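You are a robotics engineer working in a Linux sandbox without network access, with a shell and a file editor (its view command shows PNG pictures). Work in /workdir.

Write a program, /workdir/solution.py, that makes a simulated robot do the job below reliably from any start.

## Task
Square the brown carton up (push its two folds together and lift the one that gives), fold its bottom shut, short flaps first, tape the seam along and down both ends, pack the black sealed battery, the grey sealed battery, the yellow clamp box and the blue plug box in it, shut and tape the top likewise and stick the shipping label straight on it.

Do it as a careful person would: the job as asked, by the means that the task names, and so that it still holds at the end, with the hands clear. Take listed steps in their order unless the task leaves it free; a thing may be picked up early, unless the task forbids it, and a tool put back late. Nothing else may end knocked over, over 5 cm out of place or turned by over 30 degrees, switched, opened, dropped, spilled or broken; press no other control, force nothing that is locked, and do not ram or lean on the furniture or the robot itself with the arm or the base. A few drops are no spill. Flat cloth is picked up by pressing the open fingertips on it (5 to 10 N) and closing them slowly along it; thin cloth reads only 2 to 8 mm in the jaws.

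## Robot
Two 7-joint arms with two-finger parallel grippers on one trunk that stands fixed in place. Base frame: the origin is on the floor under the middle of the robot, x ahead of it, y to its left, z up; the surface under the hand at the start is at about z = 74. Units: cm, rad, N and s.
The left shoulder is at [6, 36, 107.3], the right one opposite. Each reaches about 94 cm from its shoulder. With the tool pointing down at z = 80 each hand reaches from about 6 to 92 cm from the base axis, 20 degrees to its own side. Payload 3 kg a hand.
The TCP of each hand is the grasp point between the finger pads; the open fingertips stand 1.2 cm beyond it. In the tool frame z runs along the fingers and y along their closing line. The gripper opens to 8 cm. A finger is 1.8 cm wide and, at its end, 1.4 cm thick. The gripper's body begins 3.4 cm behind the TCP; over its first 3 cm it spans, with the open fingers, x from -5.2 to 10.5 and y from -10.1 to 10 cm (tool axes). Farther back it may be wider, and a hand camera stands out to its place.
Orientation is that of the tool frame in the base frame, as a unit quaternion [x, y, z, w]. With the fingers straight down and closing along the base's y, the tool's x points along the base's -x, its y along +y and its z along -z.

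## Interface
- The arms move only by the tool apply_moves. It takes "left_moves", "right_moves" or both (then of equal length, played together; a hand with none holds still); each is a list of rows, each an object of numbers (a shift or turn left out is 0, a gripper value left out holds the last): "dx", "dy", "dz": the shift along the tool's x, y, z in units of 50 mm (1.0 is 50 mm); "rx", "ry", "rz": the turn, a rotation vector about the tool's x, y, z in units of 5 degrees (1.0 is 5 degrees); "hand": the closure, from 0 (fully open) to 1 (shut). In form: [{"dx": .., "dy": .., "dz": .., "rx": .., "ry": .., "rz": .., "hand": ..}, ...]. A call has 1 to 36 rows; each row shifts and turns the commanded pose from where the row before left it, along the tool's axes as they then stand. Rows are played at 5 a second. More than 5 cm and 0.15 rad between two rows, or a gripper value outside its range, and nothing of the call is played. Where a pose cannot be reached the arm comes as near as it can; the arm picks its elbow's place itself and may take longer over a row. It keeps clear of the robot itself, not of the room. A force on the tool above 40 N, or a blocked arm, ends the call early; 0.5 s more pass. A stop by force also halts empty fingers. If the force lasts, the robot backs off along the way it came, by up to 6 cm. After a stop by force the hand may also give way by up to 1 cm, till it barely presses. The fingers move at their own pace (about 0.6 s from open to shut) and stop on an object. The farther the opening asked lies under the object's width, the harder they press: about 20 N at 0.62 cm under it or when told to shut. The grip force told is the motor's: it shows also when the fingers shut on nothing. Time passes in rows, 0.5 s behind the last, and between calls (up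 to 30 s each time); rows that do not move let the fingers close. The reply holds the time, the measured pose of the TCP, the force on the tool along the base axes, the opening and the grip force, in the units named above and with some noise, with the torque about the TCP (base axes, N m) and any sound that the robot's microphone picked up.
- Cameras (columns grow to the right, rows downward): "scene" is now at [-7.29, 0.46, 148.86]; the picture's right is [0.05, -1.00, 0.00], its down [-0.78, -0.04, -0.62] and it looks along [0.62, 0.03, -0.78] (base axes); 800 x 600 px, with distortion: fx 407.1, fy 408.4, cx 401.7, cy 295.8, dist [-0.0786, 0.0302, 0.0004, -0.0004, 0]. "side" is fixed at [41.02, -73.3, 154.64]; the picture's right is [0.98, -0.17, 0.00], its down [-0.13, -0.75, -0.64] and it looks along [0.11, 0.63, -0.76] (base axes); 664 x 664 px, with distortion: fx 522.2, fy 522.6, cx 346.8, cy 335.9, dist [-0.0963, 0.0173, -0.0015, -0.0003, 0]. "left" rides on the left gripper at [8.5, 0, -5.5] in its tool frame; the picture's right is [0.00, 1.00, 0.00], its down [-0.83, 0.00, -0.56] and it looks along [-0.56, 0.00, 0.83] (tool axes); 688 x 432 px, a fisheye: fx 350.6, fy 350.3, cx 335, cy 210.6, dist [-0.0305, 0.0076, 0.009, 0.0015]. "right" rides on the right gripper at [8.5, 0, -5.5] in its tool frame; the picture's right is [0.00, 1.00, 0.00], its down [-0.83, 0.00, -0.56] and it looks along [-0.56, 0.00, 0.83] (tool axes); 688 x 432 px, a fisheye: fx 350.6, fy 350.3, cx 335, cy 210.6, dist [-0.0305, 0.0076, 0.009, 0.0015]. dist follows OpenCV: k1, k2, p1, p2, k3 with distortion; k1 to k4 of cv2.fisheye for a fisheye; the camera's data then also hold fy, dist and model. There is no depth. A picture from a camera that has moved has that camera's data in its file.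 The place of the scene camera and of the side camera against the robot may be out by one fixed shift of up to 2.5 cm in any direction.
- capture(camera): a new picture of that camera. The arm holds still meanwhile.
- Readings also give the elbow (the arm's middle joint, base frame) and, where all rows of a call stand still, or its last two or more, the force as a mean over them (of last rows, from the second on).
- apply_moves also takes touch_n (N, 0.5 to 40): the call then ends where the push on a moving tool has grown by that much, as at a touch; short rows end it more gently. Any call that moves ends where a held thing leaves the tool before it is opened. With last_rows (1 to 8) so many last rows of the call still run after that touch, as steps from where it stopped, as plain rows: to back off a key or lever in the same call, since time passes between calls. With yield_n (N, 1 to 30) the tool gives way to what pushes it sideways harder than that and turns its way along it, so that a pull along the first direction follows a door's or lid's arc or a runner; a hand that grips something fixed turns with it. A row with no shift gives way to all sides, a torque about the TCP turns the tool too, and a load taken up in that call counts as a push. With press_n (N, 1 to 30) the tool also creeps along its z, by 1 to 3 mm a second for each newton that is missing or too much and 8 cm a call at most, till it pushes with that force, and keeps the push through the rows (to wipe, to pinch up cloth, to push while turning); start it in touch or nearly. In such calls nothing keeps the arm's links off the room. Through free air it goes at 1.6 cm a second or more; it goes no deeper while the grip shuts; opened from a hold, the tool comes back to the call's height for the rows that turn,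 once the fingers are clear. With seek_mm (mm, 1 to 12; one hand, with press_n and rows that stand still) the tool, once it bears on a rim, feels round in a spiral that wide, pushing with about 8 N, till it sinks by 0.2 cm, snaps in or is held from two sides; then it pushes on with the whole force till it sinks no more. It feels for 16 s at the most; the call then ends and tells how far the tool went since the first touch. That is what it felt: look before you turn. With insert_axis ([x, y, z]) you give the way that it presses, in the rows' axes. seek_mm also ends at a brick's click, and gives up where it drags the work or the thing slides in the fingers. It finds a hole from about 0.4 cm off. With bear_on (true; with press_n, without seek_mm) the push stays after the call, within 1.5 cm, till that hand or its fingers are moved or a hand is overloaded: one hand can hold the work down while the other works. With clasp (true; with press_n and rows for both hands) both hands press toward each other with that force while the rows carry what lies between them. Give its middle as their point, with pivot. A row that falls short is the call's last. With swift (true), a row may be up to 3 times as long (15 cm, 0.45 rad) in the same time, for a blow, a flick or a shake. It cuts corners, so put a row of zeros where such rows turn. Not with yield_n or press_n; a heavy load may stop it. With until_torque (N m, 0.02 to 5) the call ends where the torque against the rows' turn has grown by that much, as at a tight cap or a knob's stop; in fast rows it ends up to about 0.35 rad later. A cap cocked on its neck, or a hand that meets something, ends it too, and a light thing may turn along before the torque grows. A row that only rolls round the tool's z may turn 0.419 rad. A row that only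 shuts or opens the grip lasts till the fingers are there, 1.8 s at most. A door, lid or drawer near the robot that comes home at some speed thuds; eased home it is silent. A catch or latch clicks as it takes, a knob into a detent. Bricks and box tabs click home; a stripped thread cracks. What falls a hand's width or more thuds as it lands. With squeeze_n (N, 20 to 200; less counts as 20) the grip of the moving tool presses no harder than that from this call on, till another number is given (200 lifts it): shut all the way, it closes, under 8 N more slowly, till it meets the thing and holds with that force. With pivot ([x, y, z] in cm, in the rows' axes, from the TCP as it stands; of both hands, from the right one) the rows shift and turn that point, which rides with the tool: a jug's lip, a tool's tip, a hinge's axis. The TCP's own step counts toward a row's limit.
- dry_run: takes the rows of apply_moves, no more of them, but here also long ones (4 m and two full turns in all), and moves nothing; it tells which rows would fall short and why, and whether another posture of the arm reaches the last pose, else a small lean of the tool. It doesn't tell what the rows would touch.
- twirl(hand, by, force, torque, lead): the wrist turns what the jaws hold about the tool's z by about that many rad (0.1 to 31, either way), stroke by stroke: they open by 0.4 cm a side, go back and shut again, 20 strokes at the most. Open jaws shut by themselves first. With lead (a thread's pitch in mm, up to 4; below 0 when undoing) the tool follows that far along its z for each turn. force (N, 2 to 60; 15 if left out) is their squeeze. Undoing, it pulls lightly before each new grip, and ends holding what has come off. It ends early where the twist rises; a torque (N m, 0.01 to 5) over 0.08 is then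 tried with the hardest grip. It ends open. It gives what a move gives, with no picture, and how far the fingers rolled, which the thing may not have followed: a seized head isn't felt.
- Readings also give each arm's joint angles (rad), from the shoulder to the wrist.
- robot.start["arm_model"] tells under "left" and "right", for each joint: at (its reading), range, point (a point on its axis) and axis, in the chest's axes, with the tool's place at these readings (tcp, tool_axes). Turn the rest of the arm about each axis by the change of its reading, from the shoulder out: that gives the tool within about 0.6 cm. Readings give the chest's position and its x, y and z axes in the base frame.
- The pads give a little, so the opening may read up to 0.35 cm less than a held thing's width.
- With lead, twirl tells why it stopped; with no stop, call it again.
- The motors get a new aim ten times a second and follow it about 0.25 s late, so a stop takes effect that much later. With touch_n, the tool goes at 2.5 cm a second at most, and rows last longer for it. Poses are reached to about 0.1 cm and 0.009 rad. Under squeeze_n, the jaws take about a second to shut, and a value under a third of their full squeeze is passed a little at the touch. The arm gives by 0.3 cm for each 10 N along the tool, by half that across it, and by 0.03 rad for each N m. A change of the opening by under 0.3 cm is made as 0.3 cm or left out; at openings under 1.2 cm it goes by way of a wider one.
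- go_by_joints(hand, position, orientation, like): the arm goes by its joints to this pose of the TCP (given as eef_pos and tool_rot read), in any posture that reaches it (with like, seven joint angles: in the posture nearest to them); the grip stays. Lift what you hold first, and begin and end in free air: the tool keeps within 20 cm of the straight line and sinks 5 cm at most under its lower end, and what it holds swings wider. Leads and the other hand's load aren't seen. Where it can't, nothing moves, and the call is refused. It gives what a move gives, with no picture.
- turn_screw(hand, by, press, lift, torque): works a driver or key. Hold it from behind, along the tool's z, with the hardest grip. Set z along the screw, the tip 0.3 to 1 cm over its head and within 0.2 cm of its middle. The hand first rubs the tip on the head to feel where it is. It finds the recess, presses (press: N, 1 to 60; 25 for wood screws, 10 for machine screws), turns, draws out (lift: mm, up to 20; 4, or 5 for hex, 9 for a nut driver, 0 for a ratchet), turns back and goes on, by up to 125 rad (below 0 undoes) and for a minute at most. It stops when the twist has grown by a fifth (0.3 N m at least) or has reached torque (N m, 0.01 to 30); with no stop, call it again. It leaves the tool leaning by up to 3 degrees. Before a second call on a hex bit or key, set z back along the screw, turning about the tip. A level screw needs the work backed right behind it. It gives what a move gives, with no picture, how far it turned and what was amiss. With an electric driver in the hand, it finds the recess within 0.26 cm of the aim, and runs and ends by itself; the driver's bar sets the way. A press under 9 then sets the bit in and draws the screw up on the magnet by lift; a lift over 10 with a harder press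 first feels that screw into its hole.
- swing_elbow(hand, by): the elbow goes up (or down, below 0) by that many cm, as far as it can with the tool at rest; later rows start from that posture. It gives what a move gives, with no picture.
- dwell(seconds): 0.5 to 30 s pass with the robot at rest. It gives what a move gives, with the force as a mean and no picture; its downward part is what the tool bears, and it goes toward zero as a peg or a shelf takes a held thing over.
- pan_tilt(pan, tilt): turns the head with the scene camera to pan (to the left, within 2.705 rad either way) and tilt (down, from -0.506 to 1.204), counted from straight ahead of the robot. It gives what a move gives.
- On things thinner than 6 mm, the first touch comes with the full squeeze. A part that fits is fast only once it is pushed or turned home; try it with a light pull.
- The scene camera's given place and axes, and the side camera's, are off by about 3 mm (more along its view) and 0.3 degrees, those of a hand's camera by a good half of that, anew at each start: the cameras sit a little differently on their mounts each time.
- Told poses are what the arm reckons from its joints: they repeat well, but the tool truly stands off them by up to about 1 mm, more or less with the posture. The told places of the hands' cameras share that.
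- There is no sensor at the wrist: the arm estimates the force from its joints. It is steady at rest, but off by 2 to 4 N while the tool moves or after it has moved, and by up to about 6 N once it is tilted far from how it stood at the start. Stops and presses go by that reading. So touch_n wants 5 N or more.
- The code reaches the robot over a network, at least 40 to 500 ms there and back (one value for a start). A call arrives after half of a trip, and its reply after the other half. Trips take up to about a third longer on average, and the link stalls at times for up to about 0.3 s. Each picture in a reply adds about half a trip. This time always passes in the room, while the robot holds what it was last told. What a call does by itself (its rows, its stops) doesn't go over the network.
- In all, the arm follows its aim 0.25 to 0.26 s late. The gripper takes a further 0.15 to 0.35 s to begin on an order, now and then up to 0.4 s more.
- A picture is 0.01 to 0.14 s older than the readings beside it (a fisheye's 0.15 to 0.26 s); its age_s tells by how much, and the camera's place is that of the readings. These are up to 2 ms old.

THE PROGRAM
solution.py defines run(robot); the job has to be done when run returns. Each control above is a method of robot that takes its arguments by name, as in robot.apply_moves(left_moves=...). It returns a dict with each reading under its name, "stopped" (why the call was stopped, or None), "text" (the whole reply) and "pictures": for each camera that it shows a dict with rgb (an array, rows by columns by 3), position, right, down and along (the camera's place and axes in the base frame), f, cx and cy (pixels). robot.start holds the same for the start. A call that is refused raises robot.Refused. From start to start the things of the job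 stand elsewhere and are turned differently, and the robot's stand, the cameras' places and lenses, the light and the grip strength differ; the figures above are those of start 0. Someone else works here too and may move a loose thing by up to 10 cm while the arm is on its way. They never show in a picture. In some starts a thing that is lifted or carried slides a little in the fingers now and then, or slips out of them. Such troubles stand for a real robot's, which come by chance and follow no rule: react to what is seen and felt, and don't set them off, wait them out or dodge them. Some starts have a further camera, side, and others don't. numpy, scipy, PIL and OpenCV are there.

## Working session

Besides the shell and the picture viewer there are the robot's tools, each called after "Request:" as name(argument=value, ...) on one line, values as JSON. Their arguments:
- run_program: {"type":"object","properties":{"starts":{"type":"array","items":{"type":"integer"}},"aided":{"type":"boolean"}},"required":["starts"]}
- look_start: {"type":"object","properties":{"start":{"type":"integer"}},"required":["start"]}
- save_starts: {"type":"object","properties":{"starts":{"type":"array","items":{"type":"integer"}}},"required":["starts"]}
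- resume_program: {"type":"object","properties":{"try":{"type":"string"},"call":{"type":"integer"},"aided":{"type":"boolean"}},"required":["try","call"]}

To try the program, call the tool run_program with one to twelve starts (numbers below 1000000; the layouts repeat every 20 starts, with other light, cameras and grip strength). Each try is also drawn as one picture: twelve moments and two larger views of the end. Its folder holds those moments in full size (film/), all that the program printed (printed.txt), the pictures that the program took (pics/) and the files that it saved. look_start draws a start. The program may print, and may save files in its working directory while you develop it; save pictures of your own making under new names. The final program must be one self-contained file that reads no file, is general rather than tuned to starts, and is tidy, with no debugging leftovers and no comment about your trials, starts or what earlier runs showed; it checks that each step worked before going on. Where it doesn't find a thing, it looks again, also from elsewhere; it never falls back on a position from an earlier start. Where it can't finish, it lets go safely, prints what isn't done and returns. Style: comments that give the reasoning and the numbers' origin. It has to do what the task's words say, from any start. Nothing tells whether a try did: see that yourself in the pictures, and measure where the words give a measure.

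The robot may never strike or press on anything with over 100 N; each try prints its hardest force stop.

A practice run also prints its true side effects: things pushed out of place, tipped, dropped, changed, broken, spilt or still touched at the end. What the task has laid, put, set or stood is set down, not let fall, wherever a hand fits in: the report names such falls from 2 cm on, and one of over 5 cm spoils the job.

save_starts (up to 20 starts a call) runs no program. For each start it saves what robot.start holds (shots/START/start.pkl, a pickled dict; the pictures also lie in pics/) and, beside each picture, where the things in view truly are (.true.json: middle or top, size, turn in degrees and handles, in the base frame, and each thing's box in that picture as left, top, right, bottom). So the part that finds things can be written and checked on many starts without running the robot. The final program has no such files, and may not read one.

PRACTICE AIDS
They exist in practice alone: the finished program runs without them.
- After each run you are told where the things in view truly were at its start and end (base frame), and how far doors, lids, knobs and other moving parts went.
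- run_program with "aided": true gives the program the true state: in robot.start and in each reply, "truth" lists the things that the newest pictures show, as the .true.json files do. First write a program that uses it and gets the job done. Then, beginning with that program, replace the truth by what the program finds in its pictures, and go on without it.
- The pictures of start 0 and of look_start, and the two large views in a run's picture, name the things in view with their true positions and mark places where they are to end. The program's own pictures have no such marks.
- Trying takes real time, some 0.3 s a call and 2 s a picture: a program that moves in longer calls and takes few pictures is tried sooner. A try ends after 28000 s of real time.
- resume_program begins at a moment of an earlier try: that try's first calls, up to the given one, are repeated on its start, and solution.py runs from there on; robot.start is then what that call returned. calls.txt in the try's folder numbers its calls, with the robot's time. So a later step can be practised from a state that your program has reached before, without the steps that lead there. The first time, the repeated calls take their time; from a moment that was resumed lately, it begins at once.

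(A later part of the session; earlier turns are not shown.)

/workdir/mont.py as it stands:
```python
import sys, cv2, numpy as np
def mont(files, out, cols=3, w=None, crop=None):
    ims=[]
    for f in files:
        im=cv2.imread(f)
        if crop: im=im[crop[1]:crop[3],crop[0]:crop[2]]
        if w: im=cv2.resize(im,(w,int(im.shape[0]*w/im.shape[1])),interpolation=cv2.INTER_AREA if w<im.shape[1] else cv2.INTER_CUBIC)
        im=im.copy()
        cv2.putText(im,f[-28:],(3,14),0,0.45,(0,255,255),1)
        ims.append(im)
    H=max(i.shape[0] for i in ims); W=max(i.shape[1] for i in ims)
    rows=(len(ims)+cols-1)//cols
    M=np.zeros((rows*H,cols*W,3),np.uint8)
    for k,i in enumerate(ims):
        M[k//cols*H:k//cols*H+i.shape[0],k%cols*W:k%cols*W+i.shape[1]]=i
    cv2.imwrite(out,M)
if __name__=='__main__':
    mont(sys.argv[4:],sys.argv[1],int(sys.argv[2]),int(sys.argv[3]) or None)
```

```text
truly, at the start (base frame, cm): brown carton middle [39.1, 5.9, 74.2], turned -95.0 degrees; black sealed battery middle [68.8, 19.3, 76.9], turned -55.0 degrees; brown carton inside top [34.7, 6.2, 82.8], turned -95.0 degrees; grey sealed battery middle [32.9, 28.0, 76.9], turned -74.0 degrees; yellow clamp box middle [42.6, 33.9, 76.0], turned -144.0 degrees; blue plug box middle [55.4, 25.1, 76.2], turned -166.0 degrees; shipping label middle [61.1, -36.6, 81.5], turned -86.0 degrees; carton leaflet middle [85.9, -13.5, 87.3], turned -93.0 degrees; brown carton back top flap middle [47.0, -11.9, 75.2], turned to 0.0 degrees (shut 90.0, open 0.0); brown carton right top flap middle [46.3, -15.4, 74.5], turned to -0.0 degrees (shut 90.0, open 0.0); label feeder middle [63.7, -36.4, 77.7], turned -86.0 degrees; brown carton front top flap middle [48.5, 5.0, 74.2], turned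 to 0.0 degrees (shut 90.0, open 0.0); brown carton back wall middle [37.7, -11.1, 75.2], turned to 178.0 degrees (shut 90.0, open 0.0); brown carton right wall middle [37.4, -14.6, 74.5], turned to 2.0 degrees (shut 90.0, open 0.0); brown carton left top flap middle [48.4, 8.6, 74.9], turned to 0.0 degrees (shut 90.0, open 0.0); brown carton left wall middle [39.5, 9.4, 74.9], turned to 2.0 degrees (shut 90.0, open 0.0)
truly, at the end (base frame, cm): brown carton middle [39.1, 5.9, 74.2], turned -95.0 degrees; black sealed battery middle [68.8, 19.3, 76.9], turned -55.0 degrees; brown carton inside top [34.7, 6.2, 82.8], turned -95.0 degrees; grey sealed battery middle [32.9, 28.0, 76.9], turned -74.0 degrees; yellow clamp box middle [42.6, 33.9, 76.0], turned -144.0 degrees; blue plug box middle [55.4, 25.1, 76.2], turned -166.0 degrees; shipping label middle [61.1, -36.6, 81.5], turned -86.0 degrees; brown carton back top flap middle [47.0, -11.9, 75.2], turned to 0.0 degrees (shut 90.0, open 0.0); brown carton right top flap middle [46.3, -15.4, 74.5], turned to -0.0 degrees (shut 90.0, open 0.0); brown carton back wall middle [37.7, -11.1, 75.2], turned to 178.0 degrees (shut 90.0, open 0.0); brown carton left top flap middle [48.4, 8.6, 74.9], turned to 0.0 degrees (shut 90.0, open 0.0); brown carton right wall middle [37.4, -14.6, 74.5], turned to 2.0 degrees (shut 90.0, open 0.0); brown carton left wall middle [39.5, 9.4, 74.9], turned to 2.0 degrees (shut 90.0, open 0.0); brown carton front top flap middle [48.5, 5.0, 74.2], turned to 0.0 degrees (shut 90.0, open 0.0); brown carton back bottom flap middle [28.3, -10.3, 75.2], turned to 0.0 degrees (shut 90.0, open 0.0); brown carton left bottom flap middle [30.5, 10.1, 74.9], turned to 0.0 degrees (shut 90.0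, open 0.0)
truly, parts that move: brown carton back top flap turns from 90 (shut) to 0 (open) degrees: 0 at the start, 0 to 0 on the way, 0 at the end; brown carton right top flap turns from 90 (shut) to 0 (open) degrees: -0 at the start, -0 to -0 on the way, -0 at the end; brown carton front top flap turns from 90 (shut) to 0 (open) degrees: 0 at the start, 0 to 0 on the way, 0 at the end; brown carton back wall turns from 90 (shut) to 0 (open) degrees: 178 at the start, 178 to 178 on the way, 178 at the end; brown carton right wall turns from 90 (shut) to 0 (open) degrees: 2 at the start, 2 to 2 on the way, 2 at the end; brown carton left top flap turns from 90 (shut) to 0 (open) degrees: 0 at the start, 0 to 0 on the way, 0 at the end; brown carton left wall turns from 90 (shut) to 0 (open) degrees: 2 at the start, 2 to 2 on the way, 2 at the end; brown carton right bottom flap turns from 90 (shut) to 0 (open) degrees: -0 at the start, -0 to -0 on the way, -0 at the end

start 4: the program ran to its end; ended at 16 s after 10 calls; force stops 0; side effects: none; picture: runs/050_start4/film.png
truly, at the start (base frame, cm): brown carton middle [53.6, 3.1, 74.2], turned -123.0 degrees; black sealed battery middle [34.7, 24.1, 76.9], turned 66.0 degrees; brown carton inside top [49.9, 5.5, 82.8], turned -123.0 degrees; grey sealed battery middle [55.6, 27.8, 76.9], turned 121.0 degrees; yellow clamp box middle [40.6, 38.6, 76.0], turned 85.0 degrees; blue plug box middle [68.1, 30.8, 76.2], turned 101.0 degrees; shipping label middle [65.6, -29.2, 81.5], turned -90.0 degrees; brown carton back wall middle [44.5, -11.2, 75.2], turned to 178.0 degrees (shut 90.0, open 0.0); brown carton back top flap middle [52.4, -16.3, 75.2], turned to 0.0 degrees (shut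 90.0, open 0.0); brown carton back bottom flap middle [36.6, -6.2, 75.2], turned to 0.0 degrees (shut 90.0, open 0.0); brown carton left wall middle [55.5, 6.0, 74.9], turned to 2.0 degrees (shut 90.0, open 0.0); brown carton right bottom flap middle [35.0, -9.3, 74.5], turned to -0.0 degrees (shut 90.0, open 0.0); brown carton front top flap middle [61.5, -2.0, 74.2], turned to 0.0 degrees (shut 90.0, open 0.0); brown carton front bottom flap middle [45.7, 8.1, 74.2], turned to 0.0 degrees (shut 90.0, open 0.0); brown carton left top flap middle [63.1, 1.2, 74.9], turned to 0.0 degrees (shut 90.0, open 0.0); brown carton left bottom flap middle [48.0, 10.9, 74.9], turned to 0.0 degrees (shut 90.0, open 0.0)
truly, at the end (base frame, cm): brown carton middle [53.6, 3.1, 74.2], turned -123.0 degrees; black sealed battery middle [34.7, 24.1, 76.9], turned 66.0 degrees; brown carton inside top [49.9, 5.5, 82.8], turned -123.0 degrees; grey sealed battery middle [55.6, 27.8, 76.9], turned 121.0 degrees; yellow clamp box middle [40.6, 38.6, 76.0], turned 85.0 degrees; blue plug box middle [68.1, 30.8, 76.2], turned 101.0 degrees; shipping label middle [65.6, -29.2, 81.5], turned -90.0 degrees; brown carton back top flap middle [52.4, -16.3, 75.2], turned to 0.0 degrees (shut 90.0, open 0.0); brown carton back wall middle [44.5, -11.2, 75.2], turned to 178.0 degrees (shut 90.0, open 0.0); brown carton left bottom flap middle [48.0, 10.9, 74.9], turned to 0.0 degrees (shut 90.0, open 0.0); brown carton back bottom flap middle [36.6, -6.2, 75.2], turned to 0.0 degrees (shut 90.0, open 0.0); brown carton front bottom flap middle [45.7, 8.1, 74.2], turned to 0.0 degrees (shut 90.0, open 0.0); brown carton left wall middle [55.5, 6.0, 74.9], turned to 2.0 degrees (shut 90.0,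 open 0.0); brown carton right bottom flap middle [35.0, -9.3, 74.5], turned to -0.0 degrees (shut 90.0, open 0.0); brown carton front top flap middle [61.5, -2.0, 74.2], turned to 0.0 degrees (shut 90.0, open 0.0); brown carton left top flap middle [63.1, 1.2, 74.9], turned to 0.0 degrees (shut 90.0, open 0.0)
truly, parts that move: brown carton back wall turns from 90 (shut) to 0 (open) degrees: 178 at the start, 178 to 178 on the way, 178 at the end; brown carton back top flap turns from 90 (shut) to 0 (open) degrees: 0 at the start, 0 to 0 on the way, 0 at the end; brown carton back bottom flap turns from 90 (shut) to 0 (open) degrees: 0 at the start, 0 to 0 on the way, 0 at the end; brown carton left wall turns from 90 (shut) to 0 (open) degrees: 2 at the start, 2 to 2 on the way, 2 at the end; brown carton right bottom flap turns from 90 (shut) to 0 (open) degrees: -0 at the start, -0 to -0 on the way, -0 at the end; brown carton front top flap turns from 90 (shut) to 0 (open) degrees: 0 at the start, 0 to 0 on the way, 0 at the end; brown carton front bottom flap turns from 90 (shut) to 0 (open) degrees: 0 at the start, 0 to 0 on the way, 0 at the end; brown carton left top flap turns from 90 (shut) to 0 (open) degrees: 0 at the start, 0 to 0 on the way, 0 at the end

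start 6: the program ran to its end; ended at 13 s after 10 calls; force stops 0; side effects: none; picture: runs/050_start6/film.png
truly, at the start (base frame, cm): black sealed battery middle [41.8, 24.7, 76.9], turned -150.0 degrees; brown carton inside top [62.5, 0.5, 82.8], turned -169.0 degrees; grey sealed battery middle [49.1, 36.1, 76.9], turned 26.0 degrees; yellow clamp box middle [71.0, 17.2, 76.0], turned -66.0 degrees; blue plug box middle [64.8, 41.3, 76.2], turned 56.0 degrees; shipping label middle [70.5, -35.0, 81.5], turned -90.0 degrees; brown carton back top flap middle [48.4, -16.3, 75.2], turned to 0.0 degrees (shut 90.0, open 0.0); brown carton front top flap middle [65.1, -13.2, 74.2], turned to 0.0 degrees (shut 90.0, open 0.0); brown carton left top flap middle [68.4, -12.1, 74.9], turned to 0.0 degrees (shut 90.0, open 0.0); brown carton back wall middle [46.6, -7.1, 75.2], turned to 178.0 degrees (shut 90.0, open 0.0); brown carton right top flap middle [44.8, -16.5, 74.5], turned to -0.0 degrees (shut 90.0, open 0.0); brown carton left wall middle [66.8, -3.3, 74.9], turned to 2.0 degrees (shut 90.0, open 0.0); brown carton right wall middle [43.2, -7.7, 74.5], turned to 2.0 degrees (shut 90.0, open 0.0); brown carton back bottom flap middle [44.9, 2.2, 75.2], turned to 0.0 degrees (shut 90.0, open 0.0); brown carton front bottom flap middle [61.6, 5.3, 74.2], turned to 0.0 degrees (shut 90.0, open 0.0); brown carton left bottom flap middle [65.1, 5.6, 74.9], turned to 0.0 degrees (shut 90.0, open 0.0)
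truly, at the end (base frame, cm): black sealed battery middle [41.8, 24.7, 76.9], turned -150.0 degrees; brown carton inside top [62.5, 0.5, 82.8], turned -169.0 degrees; grey sealed battery middle [49.1, 36.1, 76.9], turned 26.0 degrees; yellow clamp box middle [71.0, 17.2, 76.0], turned -66.0 degrees; blue plug box middle [64.8, 41.3, 76.2], turned 56.0 degrees; shipping label middle [70.5, -35.0, 81.5], turned -90.0 degrees; brown carton back top flap middle [48.4, -16.3, 75.2], turned to 0.0 degrees (shut 90.0, open 0.0); brown carton back wall middle [46.6, -7.1, 75.2], turned to 178.0 degrees (shut 90.0, open 0.0); brown carton right top flap middle [44.8, -16.5, 74.5], turned to -0.0 degrees (shut 90.0, open 0.0); brown carton right wall middle [43.2, -7.7, 74.5], turned to 2.0 degrees (shut 90.0, open 0.0); brown carton back bottom flap middle [44.9, 2.2, 75.2], turned to 0.0 degrees (shut 90.0, open 0.0); brown carton right bottom flap middle [41.5, 1.1, 74.5], turned to -0.0 degrees (shut 90.0, open 0.0); brown carton front top flap middle [65.1, -13.2, 74.2], turned to 0.0 degrees (shut 90.0, open 0.0); brown carton left top flap middle [68.4, -12.1, 74.9], turned to 0.0 degrees (shut 90.0, open 0.0); brown carton front bottom flap middle [61.6, 5.3, 74.2], turned to 0.0 degrees (shut 90.0, open 0.0); brown carton left wall middle [66.8, -3.3, 74.9], turned to 2.0 degrees (shut 90.0, open 0.0)
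truly, parts that move: brown carton back top flap turns from 90 (shut) to 0 (open) degrees: 0 at the start, 0 to 0 on the way, 0 at the end; brown carton front top flap turns from 90 (shut) to 0 (open) degrees: 0 at the start, 0 to 0 on the way, 0 at the end; brown carton left top flap turns from 90 (shut) to 0 (open) degrees: 0 at the start, 0 to 0 on the way, 0 at the end; brown carton back wall turns from 90 (shut) to 0 (open) degrees: 178 at the start, 178 to 178 on the way, 178 at the end; brown carton right top flap turns from 90 (shut) to 0 (open) degrees: -0 at the start, -0 to -0 on the way, -0 at the end; brown carton left wall turns from 90 (shut) to 0 (open) degrees: 2 at the start, 2 to 2 on the way, 2 at the end; brown carton right wall turns from 90 (shut) to 0 (open) degrees: 2 at the start, 2 to 2 on the way, 2 at the end; brown carton back bottom flap turns from 90 (shut) to 0 (open) degrees: 0 at the start, 0 to 0 on the way, 0 at the end

start 7: the program ran to its end; ended at 12 s after 10 calls; force stops 0; side effects: none; picture: runs/050_start7/film.png
truly, at the start (base frame, cm): brown carton middle [36.7, 10.8, 74.2], turned -91.0 degrees; black sealed battery middle [37.2, 28.5, 76.9], turned 174.0 degrees; brown carton inside top [32.2, 10.8, 82.8], turned -91.0 degrees; grey sealed battery middle [62.3, 24.0, 76.9], turned 141.0 degrees; yellow clamp box middle [60.2, -8.7, 76.0], turned 127.0 degrees; blue plug box middle [49.2, 41.7, 76.2], turned -10.0 degrees; shipping label middle [61.0, -37.5, 81.5], turned -94.0 degrees; brown carton back top flap middle [45.8, -6.3, 75.2], turned to 0.0 degrees (shut 90.0, open 0.0); brown carton right top flap middle [45.4, -9.9, 74.5], turned to -0.0 degrees (shut 90.0, open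 0.0); brown carton back wall middle [36.5, -6.2, 75.2], turned to 178.0 degrees (shut 90.0, open 0.0); brown carton right wall middle [36.4, -9.7, 74.5], turned to 2.0 degrees (shut 90.0, open 0.0); brown carton front top flap middle [46.1, 10.6, 74.2], turned to 0.0 degrees (shut 90.0, open 0.0); brown carton left top flap middle [45.7, 14.2, 74.9], turned to 0.0 degrees (shut 90.0, open 0.0); brown carton back bottom flap middle [27.1, -6.1, 75.2], turned to 0.0 degrees (shut 90.0, open 0.0); brown carton right bottom flap middle [27.4, -9.6, 74.5], turned to -0.0 degrees (shut 90.0, open 0.0); brown carton left wall middle [36.8, 14.3, 74.9], turned to 2.0 degrees (shut 90.0, open 0.0)
truly, at the end (base frame, cm): brown carton middle [36.7, 10.8, 74.2], turned -91.0 degrees; black sealed battery middle [37.2, 28.5, 76.9], turned 174.0 degrees; brown carton inside top [32.2, 10.8, 82.8], turned -91.0 degrees; grey sealed battery middle [62.3, 24.0, 76.9], turned 141.0 degrees; yellow clamp box middle [60.2, -8.7, 76.0], turned 127.0 degrees; blue plug box middle [49.2, 41.7, 76.2], turned -10.0 degrees; shipping label middle [61.0, -37.5, 81.5], turned -94.0 degrees; brown carton left top flap middle [45.7, 14.2, 74.9], turned to 0.0 degrees (shut 90.0, open 0.0); brown carton back top flap middle [45.8, -6.3, 75.2], turned to 0.0 degrees (shut 90.0, open 0.0); brown carton right top flap middle [45.4, -9.9, 74.5], turned to -0.0 degrees (shut 90.0, open 0.0); brown carton front top flap middle [46.1, 10.6, 74.2], turned to 0.0 degrees (shut 90.0, open 0.0); brown carton left wall middle [36.8, 14.3, 74.9], turned to 2.0 degrees (shut 90.0, open 0.0); brown carton back wall middle [36.5, -6.2, 75.2], turned to 178.0 degrees (shut 90.0, open 0.0); brown carton right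 wall middle [36.4, -9.7, 74.5], turned to 2.0 degrees (shut 90.0, open 0.0); brown carton left bottom flap middle [27.8, 14.4, 74.9], turned to 0.0 degrees (shut 90.0, open 0.0); brown carton right bottom flap middle [27.4, -9.6, 74.5], turned to -0.0 degrees (shut 90.0, open 0.0)
truly, parts that move: brown carton back top flap turns from 90 (shut) to 0 (open) degrees: 0 at the start, 0 to 0 on the way, 0 at the end; brown carton right top flap turns from 90 (shut) to 0 (open) degrees: -0 at the start, -0 to -0 on the way, -0 at the end; brown carton back wall turns from 90 (shut) to 0 (open) degrees: 178 at the start, 178 to 178 on the way, 178 at the end; brown carton right wall turns from 90 (shut) to 0 (open) degrees: 2 at the start, 2 to 2 on the way, 2 at the end; brown carton front top flap turns from 90 (shut) to 0 (open) degrees: 0 at the start, 0 to 0 on the way, 0 at the end; brown carton left top flap turns from 90 (shut) to 0 (open) degrees: 0 at the start, 0 to 0 on the way, 0 at the end; brown carton back bottom flap turns from 90 (shut) to 0 (open) degrees: 0 at the start, 0 to 0 on the way, 0 at the end; brown carton right bottom flap turns from 90 (shut) to 0 (open) degrees: -0 at the start, -0 to -0 on the way, -0 at the end

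start 8: the program ran to its end; ended at 10 s after 10 calls; force stops 0; side effects: none; picture: runs/050_start8/film.png
truly, at the start (base frame, cm): black sealed battery middle [48.1, 28.0, 76.9], turned 173.0 degrees; brown carton inside top [65.8, 16.6, 82.8], turned -162.0 degrees; grey sealed battery middle [83.5, 40.0, 76.9], turned 170.0 degrees; yellow clamp box middle [64.0, 36.5, 76.0], turned -4.0 degrees; blue plug box middle [46.2, 44.4, 76.2], turned 9.0 degrees; shipping label middle [77.0, -22.1, 81.5], turned -92.0 degrees; brown carton right top flap middle [50.5, -2.5, 74.5], turned to -0.0 degrees (shut 90.0, open 0.0); brown carton back top flap middle [53.9, -1.8, 75.2], turned to 0.0 degrees (shut 90.0, open 0.0); brown carton right wall middle [47.7, 6.0, 74.5], turned to 2.0 degrees (shut 90.0, open 0.0); brown carton back wall middle [51.0, 7.1, 75.2], turned to 178.0 degrees (shut 90.0, open 0.0); brown carton back bottom flap middle [48.1, 16.0, 75.2], turned to 0.0 degrees (shut 90.0, open 0.0); brown carton right bottom flap middle [44.9, 14.6, 74.5], turned to -0.0 degrees (shut 90.0, open 0.0); brown carton front bottom flap middle [64.2, 21.3, 74.2], turned to 0.0 degrees (shut 90.0, open 0.0); brown carton left bottom flap middle [67.7, 22.0, 74.9], turned to 0.0 degrees (shut 90.0, open 0.0)
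truly, at the end (base frame, cm): black sealed battery middle [48.1, 28.0, 76.9], turned 173.0 degrees; brown carton inside top [65.8, 16.6, 82.8], turned -162.0 degrees; grey sealed battery middle [83.5, 40.0, 76.9], turned 170.0 degrees; yellow clamp box middle [64.0, 36.5, 76.0], turned -4.0 degrees; blue plug box middle [46.2, 44.4, 76.2], turned 9.0 degrees; shipping label middle [77.0, -22.1, 81.5], turned -92.0 degrees; brown carton back bottom flap middle [48.1, 16.0, 75.2], turned to 0.0 degrees (shut 90.0, open 0.0); brown carton right bottom flap middle [44.9, 14.6, 74.5], turned to -0.0 degrees (shut 90.0, open 0.0); brown carton back wall middle [51.0, 7.1, 75.2], turned to 178.0 degrees (shut 90.0, open 0.0); brown carton back top flap middle [53.9, -1.8, 75.2], turned to 0.0 degrees (shut 90.0, open 0.0); brown carton right top flap middle [50.5, -2.5, 74.5], turned to -0.0 degrees (shut 90.0, open 0.0); brown carton right wall middle [47.7, 6.0, 74.5], turned to 2.0 degrees (shut 90.0, open 0.0); brown carton front bottom flap middle [64.2, 21.3, 74.2], turned to 0.0 degrees (shut 90.0, open 0.0); brown carton left bottom flap middle [67.7, 22.0, 74.9], turned to 0.0 degrees (shut 90.0, open 0.0); brown carton left wall middle [70.5, 13.5, 74.9], turned to 2.0 degrees (shut 90.0, open 0.0); red tape gun middle [58.6, -40.8, 76.9], turned 12.0 degrees
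truly, parts that move: brown carton right top flap turns from 90 (shut) to 0 (open) degrees: -0 at the start, -0 to -0 on the way, -0 at the end; brown carton back top flap turns from 90 (shut) to 0 (open) degrees: 0 at the start, 0 to 0 on the way, 0 at the end; brown carton right wall turns from 90 (shut) to 0 (open) degrees: 2 at the start, 2 to 2 on the way, 2 at the end; brown carton back wall turns from 90 (shut) to 0 (open) degrees: 178 at the start, 178 to 178 on the way, 178 at the end; brown carton back bottom flap turns from 90 (shut) to 0 (open) degrees: 0 at the start, 0 to 0 on the way, 0 at the end; brown carton right bottom flap turns from 90 (shut) to 0 (open) degrees: -0 at the start, -0 to -0 on the way, -0 at the end; brown carton front bottom flap turns from 90 (shut) to 0 (open) degrees: 0 at the start, 0 to 0 on the way, 0 at the end; brown carton left bottom flap turns from 90 (shut) to 0 (open) degrees: 0 at the start, 0 to 0 on the way, 0 at the end

start 9: the program ran to its end; ended at 12 s after 10 calls; force stops 0; side effects: none; picture: runs/050_start9/film.png
truly, at the start (base frame, cm): brown carton middle [44.5, 19.1, 74.2], turned -46.0 degrees; black sealed battery middle [51.8, 37.5, 76.9], turned 144.0 degrees; brown carton inside top [41.3, 16.0, 82.8], turned -46.0 degrees; grey sealed battery middle [60.7, 40.3, 76.9], turned -100.0 degrees; yellow clamp box middle [55.1, 53.7, 76.0], turned 160.0 degrees; blue plug box middle [36.1, 44.1, 76.2], turned -127.0 degrees; shipping label middle [62.4, -23.1, 81.5], turned -90.0 degrees; brown carton back bottom flap middle [49.6, 0.3, 75.2], turned to 0.0 degrees (shut 90.0, open 0.0); brown carton back wall middle [56.3, 6.8, 75.2], turned to 178.0 degrees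 (shut 90.0, open 0.0); brown carton front bottom flap middle [37.8, 12.6, 74.2], turned to 0.0 degrees (shut 90.0, open 0.0); brown carton back top flap middle [63.1, 13.3, 75.2], turned to 0.0 degrees (shut 90.0, open 0.0); brown carton left bottom flap middle [35.6, 15.4, 74.9], turned to 0.0 degrees (shut 90.0, open 0.0); brown carton left wall middle [42.1, 21.6, 74.9], turned to 2.0 degrees (shut 90.0, open 0.0); brown carton front top flap middle [51.3, 25.6, 74.2], turned to 0.0 degrees (shut 90.0, open 0.0); brown carton left top flap middle [48.6, 27.8, 74.9], turned to 0.0 degrees (shut 90.0, open 0.0); label feeder middle [64.9, -23.1, 77.7], turned -90.0 degrees
truly, at the end (base frame, cm): brown carton middle [44.5, 19.1, 74.2], turned -46.0 degrees; black sealed battery middle [51.8, 37.5, 76.9], turned 144.0 degrees; brown carton inside top [41.3, 16.0, 82.8], turned -46.0 degrees; grey sealed battery middle [60.7, 40.3, 76.9], turned -100.0 degrees; yellow clamp box middle [55.1, 53.7, 76.0], turned 160.0 degrees; blue plug box middle [36.1, 44.1, 76.2], turned -127.0 degrees; shipping label middle [62.4, -23.1, 81.5], turned -90.0 degrees; brown carton left wall middle [42.1, 21.6, 74.9], turned to 2.0 degrees (shut 90.0, open 0.0); brown carton left top flap middle [48.6, 27.8, 74.9], turned to 0.0 degrees (shut 90.0, open 0.0); brown carton front top flap middle [51.3, 25.6, 74.2], turned to 0.0 degrees (shut 90.0, open 0.0); brown carton left bottom flap middle [35.6, 15.4, 74.9], turned to 0.0 degrees (shut 90.0, open 0.0); brown carton back bottom flap middle [49.6, 0.3, 75.2], turned to 0.0 degrees (shut 90.0, open 0.0); label feeder middle [64.9, -23.1, 77.7], turned -90.0 degrees; brown carton back wall middle [56.3, 6.8, 75.2], turned to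 178.0 degrees (shut 90.0, open 0.0); brown carton front bottom flap middle [37.8, 12.6, 74.2], turned to 0.0 degrees (shut 90.0, open 0.0); brown carton back top flap middle [63.1, 13.3, 75.2], turned to 0.0 degrees (shut 90.0, open 0.0)
truly, parts that move: brown carton back bottom flap turns from 90 (shut) to 0 (open) degrees: 0 at the start, 0 to 0 on the way, 0 at the end; brown carton back wall turns from 90 (shut) to 0 (open) degrees: 178 at the start, 178 to 178 on the way, 178 at the end; brown carton front bottom flap turns from 90 (shut) to 0 (open) degrees: 0 at the start, 0 to 0 on the way, 0 at the end; brown carton back top flap turns from 90 (shut) to 0 (open) degrees: 0 at the start, 0 to 0 on the way, 0 at the end; brown carton left bottom flap turns from 90 (shut) to 0 (open) degrees: 0 at the start, 0 to 0 on the way, 0 at the end; brown carton left wall turns from 90 (shut) to 0 (open) degrees: 2 at the start, 2 to 2 on the way, 2 at the end; brown carton front top flap turns from 90 (shut) to 0 (open) degrees: 0 at the start, 0 to 0 on the way, 0 at the end; brown carton left top flap turns from 90 (shut) to 0 (open) degrees: 0 at the start, 0 to 0 on the way, 0 at the end

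start 10: the program ran to its end; ended at 11 s after 10 calls; force stops 0; side effects: none; picture: runs/050_start10/film.png
truly, at the start (base frame, cm): brown carton middle [54.7, -9.1, 74.2], turned -102.0 degrees; black sealed battery middle [80.1, -1.5, 76.9], turned -48.0 degrees; brown carton inside top [50.3, -8.2, 82.8], turned -102.0 degrees; grey sealed battery middle [52.9, 14.6, 76.9], turned 143.0 degrees; yellow clamp box middle [45.4, 30.9, 76.0], turned 62.0 degrees; blue plug box middle [58.5, 35.5, 76.2], turned 30.0 degrees; shipping label middle [77.0, -44.8, 81.5], turned -89.0 degrees; brown carton back top flap middle [60.4, -27.7, 75.2], turned to 0.0 degrees (shut 90.0, open 0.0); brown carton back wall middle [51.3, -25.8, 75.2], turned to 178.0 degrees (shut 90.0, open 0.0); brown carton right top flap middle [59.4, -31.0, 74.5], turned to -0.0 degrees (shut 90.0, open 0.0); brown carton front top flap middle [63.9, -11.0, 74.2], turned to 0.0 degrees (shut 90.0, open 0.0); brown carton right wall middle [50.5, -29.2, 74.5], turned to 2.0 degrees (shut 90.0, open 0.0); brown carton left top flap middle [64.2, -7.5, 74.9], turned to 0.0 degrees (shut 90.0, open 0.0); brown carton left wall middle [55.4, -5.7, 74.9], turned to 2.0 degrees (shut 90.0, open 0.0); brown carton back bottom flap middle [42.1, -23.9, 75.2], turned to 0.0 degrees (shut 90.0, open 0.0); brown carton right bottom flap middle [41.7, -27.4, 74.5], turned to -0.0 degrees (shut 90.0, open 0.0)
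truly, at the end (base frame, cm): brown carton middle [54.7, -9.1, 74.2], turned -102.0 degrees; black sealed battery middle [80.1, -1.5, 76.9], turned -48.0 degrees; brown carton inside top [50.3, -8.2, 82.8], turned -102.0 degrees; grey sealed battery middle [52.9, 14.6, 76.9], turned 143.0 degrees; yellow clamp box middle [45.4, 30.9, 76.0], turned 62.0 degrees; blue plug box middle [58.5, 35.5, 76.2], turned 30.0 degrees; shipping label middle [77.0, -44.8, 81.5], turned -89.0 degrees; brown carton left bottom flap middle [46.6, -3.9, 74.9], turned to 0.0 degrees (shut 90.0, open 0.0); brown carton front bottom flap middle [45.5, -7.2, 74.2], turned to 0.0 degrees (shut 90.0, open 0.0); brown carton left wall middle [55.4, -5.7, 74.9], turned to 2.0 degrees (shut 90.0, open 0.0); brown carton back bottom flap middle [42.1, -23.9, 75.2], turned to 0.0 degrees (shut 90.0, open 0.0); brown carton back wall middle [51.3, -25.8, 75.2], turned to 178.0 degrees (shut 90.0, open 0.0); brown carton right bottom flap middle [41.7, -27.4, 74.5], turned to -0.0 degrees (shut 90.0, open 0.0); brown carton right wall middle [50.5, -29.2, 74.5], turned to 2.0 degrees (shut 90.0, open 0.0); brown carton left top flap middle [64.2, -7.5, 74.9], turned to 0.0 degrees (shut 90.0, open 0.0); brown carton front top flap middle [63.9, -11.0, 74.2], turned to 0.0 degrees (shut 90.0, open 0.0)
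truly, parts that move: brown carton back top flap turns from 90 (shut) to 0 (open) degrees: 0 at the start, 0 to 0 on the way, 0 at the end; brown carton back wall turns from 90 (shut) to 0 (open) degrees: 178 at the start, 178 to 178 on the way, 178 at the end; brown carton right top flap turns from 90 (shut) to 0 (open) degrees: -0 at the start, -0 to -0 on the way, -0 at the end; brown carton front top flap turns from 90 (shut) to 0 (open) degrees: 0 at the start, 0 to 0 on the way, 0 at the end; brown carton right wall turns from 90 (shut) to 0 (open) degrees: 2 at the start, 2 to 2 on the way, 2 at the end; brown carton left top flap turns from 90 (shut) to 0 (open) degrees: 0 at the start, 0 to 0 on the way, 0 at the end; brown carton left wall turns from 90 (shut) to 0 (open) degrees: 2 at the start, 2 to 2 on the way, 2 at the end; brown carton back bottom flap turns from 90 (shut) to 0 (open) degrees: 0 at the start, 0 to 0 on the way, 0 at the end

start 12: the program ran to its end; ended at 12 s after 10 calls; force stops 0; side effects: none; picture: runs/050_start12/film.png
truly, at the start (base frame, cm): brown carton middle [35.6, -3.0, 74.2], turned -73.0 degrees; black sealed battery middle [39.5, 16.8, 76.9], turned -160.0 degrees; brown carton inside top [31.3, -4.3, 82.8], turned -73.0 degrees; grey sealed battery middle [39.0, 27.5, 76.9], turned -99.0 degrees; yellow clamp box middle [52.6, 24.3, 76.0], turned 46.0 degrees; blue plug box middle [58.2, 36.1, 76.2], turned -6.0 degrees; shipping label middle [62.7, -37.7, 81.5], turned -93.0 degrees; brown carton back top flap middle [49.5, -16.6, 75.2], turned to 0.0 degrees (shut 90.0, open 0.0); brown carton back wall middle [40.5, -19.3, 75.2], turned to 178.0 degrees (shut 90.0, open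 0.0); carton leaflet middle [78.8, -4.7, 87.3], turned -85.0 degrees; brown carton front top flap middle [44.6, -0.3, 74.2], turned to 0.0 degrees (shut 90.0, open 0.0); label feeder middle [65.3, -37.8, 77.7], turned -93.0 degrees; brown carton left top flap middle [43.2, 3.0, 74.9], turned to 0.0 degrees (shut 90.0, open 0.0); brown carton back bottom flap middle [31.5, -22.0, 75.2], turned to 0.0 degrees (shut 90.0, open 0.0); brown carton left wall middle [34.6, 0.3, 74.9], turned to 2.0 degrees (shut 90.0, open 0.0); red tape gun middle [39.6, -44.1, 76.9], turned 36.0 degrees
truly, at the end (base frame, cm): brown carton middle [35.6, -3.0, 74.2], turned -73.0 degrees; black sealed battery middle [39.5, 16.8, 76.9], turned -160.0 degrees; brown carton inside top [31.3, -4.3, 82.8], turned -73.0 degrees; grey sealed battery middle [39.0, 27.5, 76.9], turned -99.0 degrees; yellow clamp box middle [52.6, 24.3, 76.0], turned 46.0 degrees; blue plug box middle [58.2, 36.1, 76.2], turned -6.0 degrees; shipping label middle [62.7, -37.7, 81.5], turned -93.0 degrees; brown carton back top flap middle [49.5, -16.6, 75.2], turned to 0.0 degrees (shut 90.0, open 0.0); brown carton back wall middle [40.5, -19.3, 75.2], turned to 178.0 degrees (shut 90.0, open 0.0); brown carton front top flap middle [44.6, -0.3, 74.2], turned to 0.0 degrees (shut 90.0, open 0.0); brown carton left top flap middle [43.2, 3.0, 74.9], turned to 0.0 degrees (shut 90.0, open 0.0); brown carton back bottom flap middle [31.5, -22.0, 75.2], turned to 0.0 degrees (shut 90.0, open 0.0); brown carton left wall middle [34.6, 0.3, 74.9], turned to 2.0 degrees (shut 90.0, open 0.0); carton leaflet middle [78.8, -4.7, 87.3], turned -85.0 degrees; brown carton front bottom flap middle [26.6, -5.7, 74.2],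 turned to 0.0 degrees (shut 90.0, open 0.0); brown carton left bottom flap middle [26.0, -2.3, 74.9], turned to 0.0 degrees (shut 90.0, open 0.0)
truly, parts that move: brown carton back top flap turns from 90 (shut) to 0 (open) degrees: 0 at the start, 0 to 0 on the way, 0 at the end; brown carton back wall turns from 90 (shut) to 0 (open) degrees: 178 at the start, 178 to 178 on the way, 178 at the end; brown carton front top flap turns from 90 (shut) to 0 (open) degrees: 0 at the start, 0 to 0 on the way, 0 at the end; brown carton left top flap turns from 90 (shut) to 0 (open) degrees: 0 at the start, 0 to 0 on the way, 0 at the end; brown carton back bottom flap turns from 90 (shut) to 0 (open) degrees: 0 at the start, 0 to 0 on the way, 0 at the end; brown carton left wall turns from 90 (shut) to 0 (open) degrees: 2 at the start, 2 to 2 on the way, 2 at the end; brown carton front bottom flap turns from 90 (shut) to 0 (open) degrees: 0 at the start, 0 to 0 on the way, 0 at the end; brown carton left bottom flap turns from 90 (shut) to 0 (open) degrees: 0 at the start, 0 to 0 on the way, 0 at the end

start 14: the program ran to its end; ended at 12 s after 10 calls; force stops 0; side effects: none; picture: runs/050_start14/film.png
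truly, at the start (base frame, cm): brown carton middle [42.2, 1.2, 74.2], turned 13.0 degrees; black sealed battery middle [33.6, 20.4, 76.9], turned 173.0 degrees; brown carton inside top [43.2, -3.1, 82.8], turned 13.0 degrees; grey sealed battery middle [47.4, 30.7, 76.9], turned 138.0 degrees; yellow clamp box middle [47.8, 43.0, 76.0], turned 80.0 degrees; blue plug box middle [69.7, 34.4, 76.2], turned -115.0 degrees; shipping label middle [62.6, -27.6, 81.5], turned -91.0 degrees; brown carton back bottom flap middle [60.8, -4.1, 75.2], turned to 0.0 degrees (shut 90.0, open 0.0); brown carton front bottom flap middle [44.3, -7.9, 74.2], turned to 0.0 degrees (shut 90.0, open 0.0); brown carton left bottom flap middle [40.8, -8.3, 74.9], turned to 0.0 degrees (shut 90.0, open 0.0); brown carton back wall middle [58.7, 5.0, 75.2], turned to 178.0 degrees (shut 90.0, open 0.0); brown carton left wall middle [38.7, 0.4, 74.9], turned to 2.0 degrees (shut 90.0, open 0.0); label feeder middle [65.2, -27.7, 77.7], turned -91.0 degrees; brown carton back top flap middle [56.6, 14.2, 75.2], turned to 0.0 degrees (shut 90.0, open 0.0); brown carton front top flap middle [40.1, 10.4, 74.2], turned to 0.0 degrees (shut 90.0, open 0.0); brown carton left top flap middle [36.7, 9.2, 74.9], turned to 0.0 degrees (shut 90.0, open 0.0)
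truly, at the end (base frame, cm): brown carton middle [42.2, 1.2, 74.2], turned 13.0 degrees; black sealed battery middle [33.6, 20.4, 76.9], turned 173.0 degrees; brown carton inside top [43.2, -3.1, 82.8], turned 13.0 degrees; grey sealed battery middle [47.4, 30.7, 76.9], turned 138.0 degrees; yellow clamp box middle [47.8, 43.0, 76.0], turned 80.0 degrees; blue plug box middle [69.7, 34.4, 76.2], turned -115.0 degrees; shipping label middle [62.6, -27.6, 81.5], turned -91.0 degrees; brown carton back top flap middle [56.6, 14.2, 75.2], turned to 0.0 degrees (shut 90.0, open 0.0); brown carton left bottom flap middle [40.8, -8.3, 74.9], turned to 0.0 degrees (shut 90.0, open 0.0); brown carton front bottom flap middle [44.3, -7.9, 74.2], turned to 0.0 degrees (shut 90.0, open 0.0); brown carton right top flap middle [60.1, 14.6, 74.5], turned to -0.0 degrees (shut 90.0, open 0.0); brown carton front top flap middle [40.1, 10.4, 74.2], turned to 0.0 degrees (shut 90.0, open 0.0); brown carton back bottom flap middle [60.8, -4.1, 75.2], turned to 0.0 degrees (shut 90.0, open 0.0); brown carton left top flap middle [36.7, 9.2, 74.9], turned to 0.0 degrees (shut 90.0, open 0.0); brown carton back wall middle [58.7, 5.0, 75.2], turned to 178.0 degrees (shut 90.0, open 0.0); label feeder middle [65.2, -27.7, 77.7], turned -91.0 degrees
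truly, parts that move: brown carton back bottom flap turns from 90 (shut) to 0 (open) degrees: 0 at the start, 0 to 0 on the way, 0 at the end; brown carton front bottom flap turns from 90 (shut) to 0 (open) degrees: 0 at the start, 0 to 0 on the way, 0 at the end; brown carton left bottom flap turns from 90 (shut) to 0 (open) degrees: 0 at the start, 0 to 0 on the way, 0 at the end; brown carton back wall turns from 90 (shut) to 0 (open) degrees: 178 at the start, 178 to 178 on the way, 178 at the end; brown carton left wall turns from 90 (shut) to 0 (open) degrees: 2 at the start, 2 to 2 on the way, 2 at the end; brown carton back top flap turns from 90 (shut) to 0 (open) degrees: 0 at the start, 0 to 0 on the way, 0 at the end; brown carton front top flap turns from 90 (shut) to 0 (open) degrees: 0 at the start, 0 to 0 on the way, 0 at the end; brown carton left top flap turns from 90 (shut) to 0 (open) degrees: 0 at the start, 0 to 0 on the way, 0 at the end
```

```bash
cd /workdir; ./lg 200; ls runs | tail -12; ls runs/050_start0/pics
```

```text
 t=4.3 l [41.94, 42.05, 109.98] F[-0.6, 1.9, -0.5] g7.99 r [41.9, -41.97, 110.0] F[-0.3, 0.4, -1.2] g7.99 
 t=7.1 l [51.33, 34.97, 112.09] F[-0.5, 2.5, -0.4] g7.99 r [48.34, -21.31, 112.13] F[0.6, 0.8, 0.7] g7.99 
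[-0.274, -0.115, 0.236, 2.026, 0.133, 1.559, -0.087] [0.445, -0.155, -0.173, 2.079, 0.14, 1.51, 0.236]
 t=10.9 l [48.62, 19.68, 110.22] F[0.6, 0.7, 0.5] g7.99 r [48.56, -13.48, 110.5] F[0.5, 0.4, 1.1] g7.99 
[0.023, -0.367, 0.34, 2.379, 0.058, 1.025, -1.253] [0.682, -0.276, -0.166, 2.302, -0.12, 1.025, -0.991]
050_start0
050_start1
050_start10
050_start12
050_start14
050_start2
050_start3
050_start4
050_start6
050_start7
050_start8
050_start9
000_left.json
000_left.png
000_right.json
000_right.png
000_scene.json
000_scene.png
000_side.json
000_side.png
003_scene.json
003_scene.png
005_left.json
005_left.png
006_right.json
006_right.png
009_left.json
009_left.png
010_right.json
010_right.png
011_scene.json
011_scene.png
```

```bash
cd /workdir; python3 -c "
from mont import mont
mont(['runs/050_start%d/pics/%s.png'%(k,n) for k in (0,8,12) for n in ('005_left','006_right','003_scene')],'v/a.png',3,660)"
```

```text
(no output)
```

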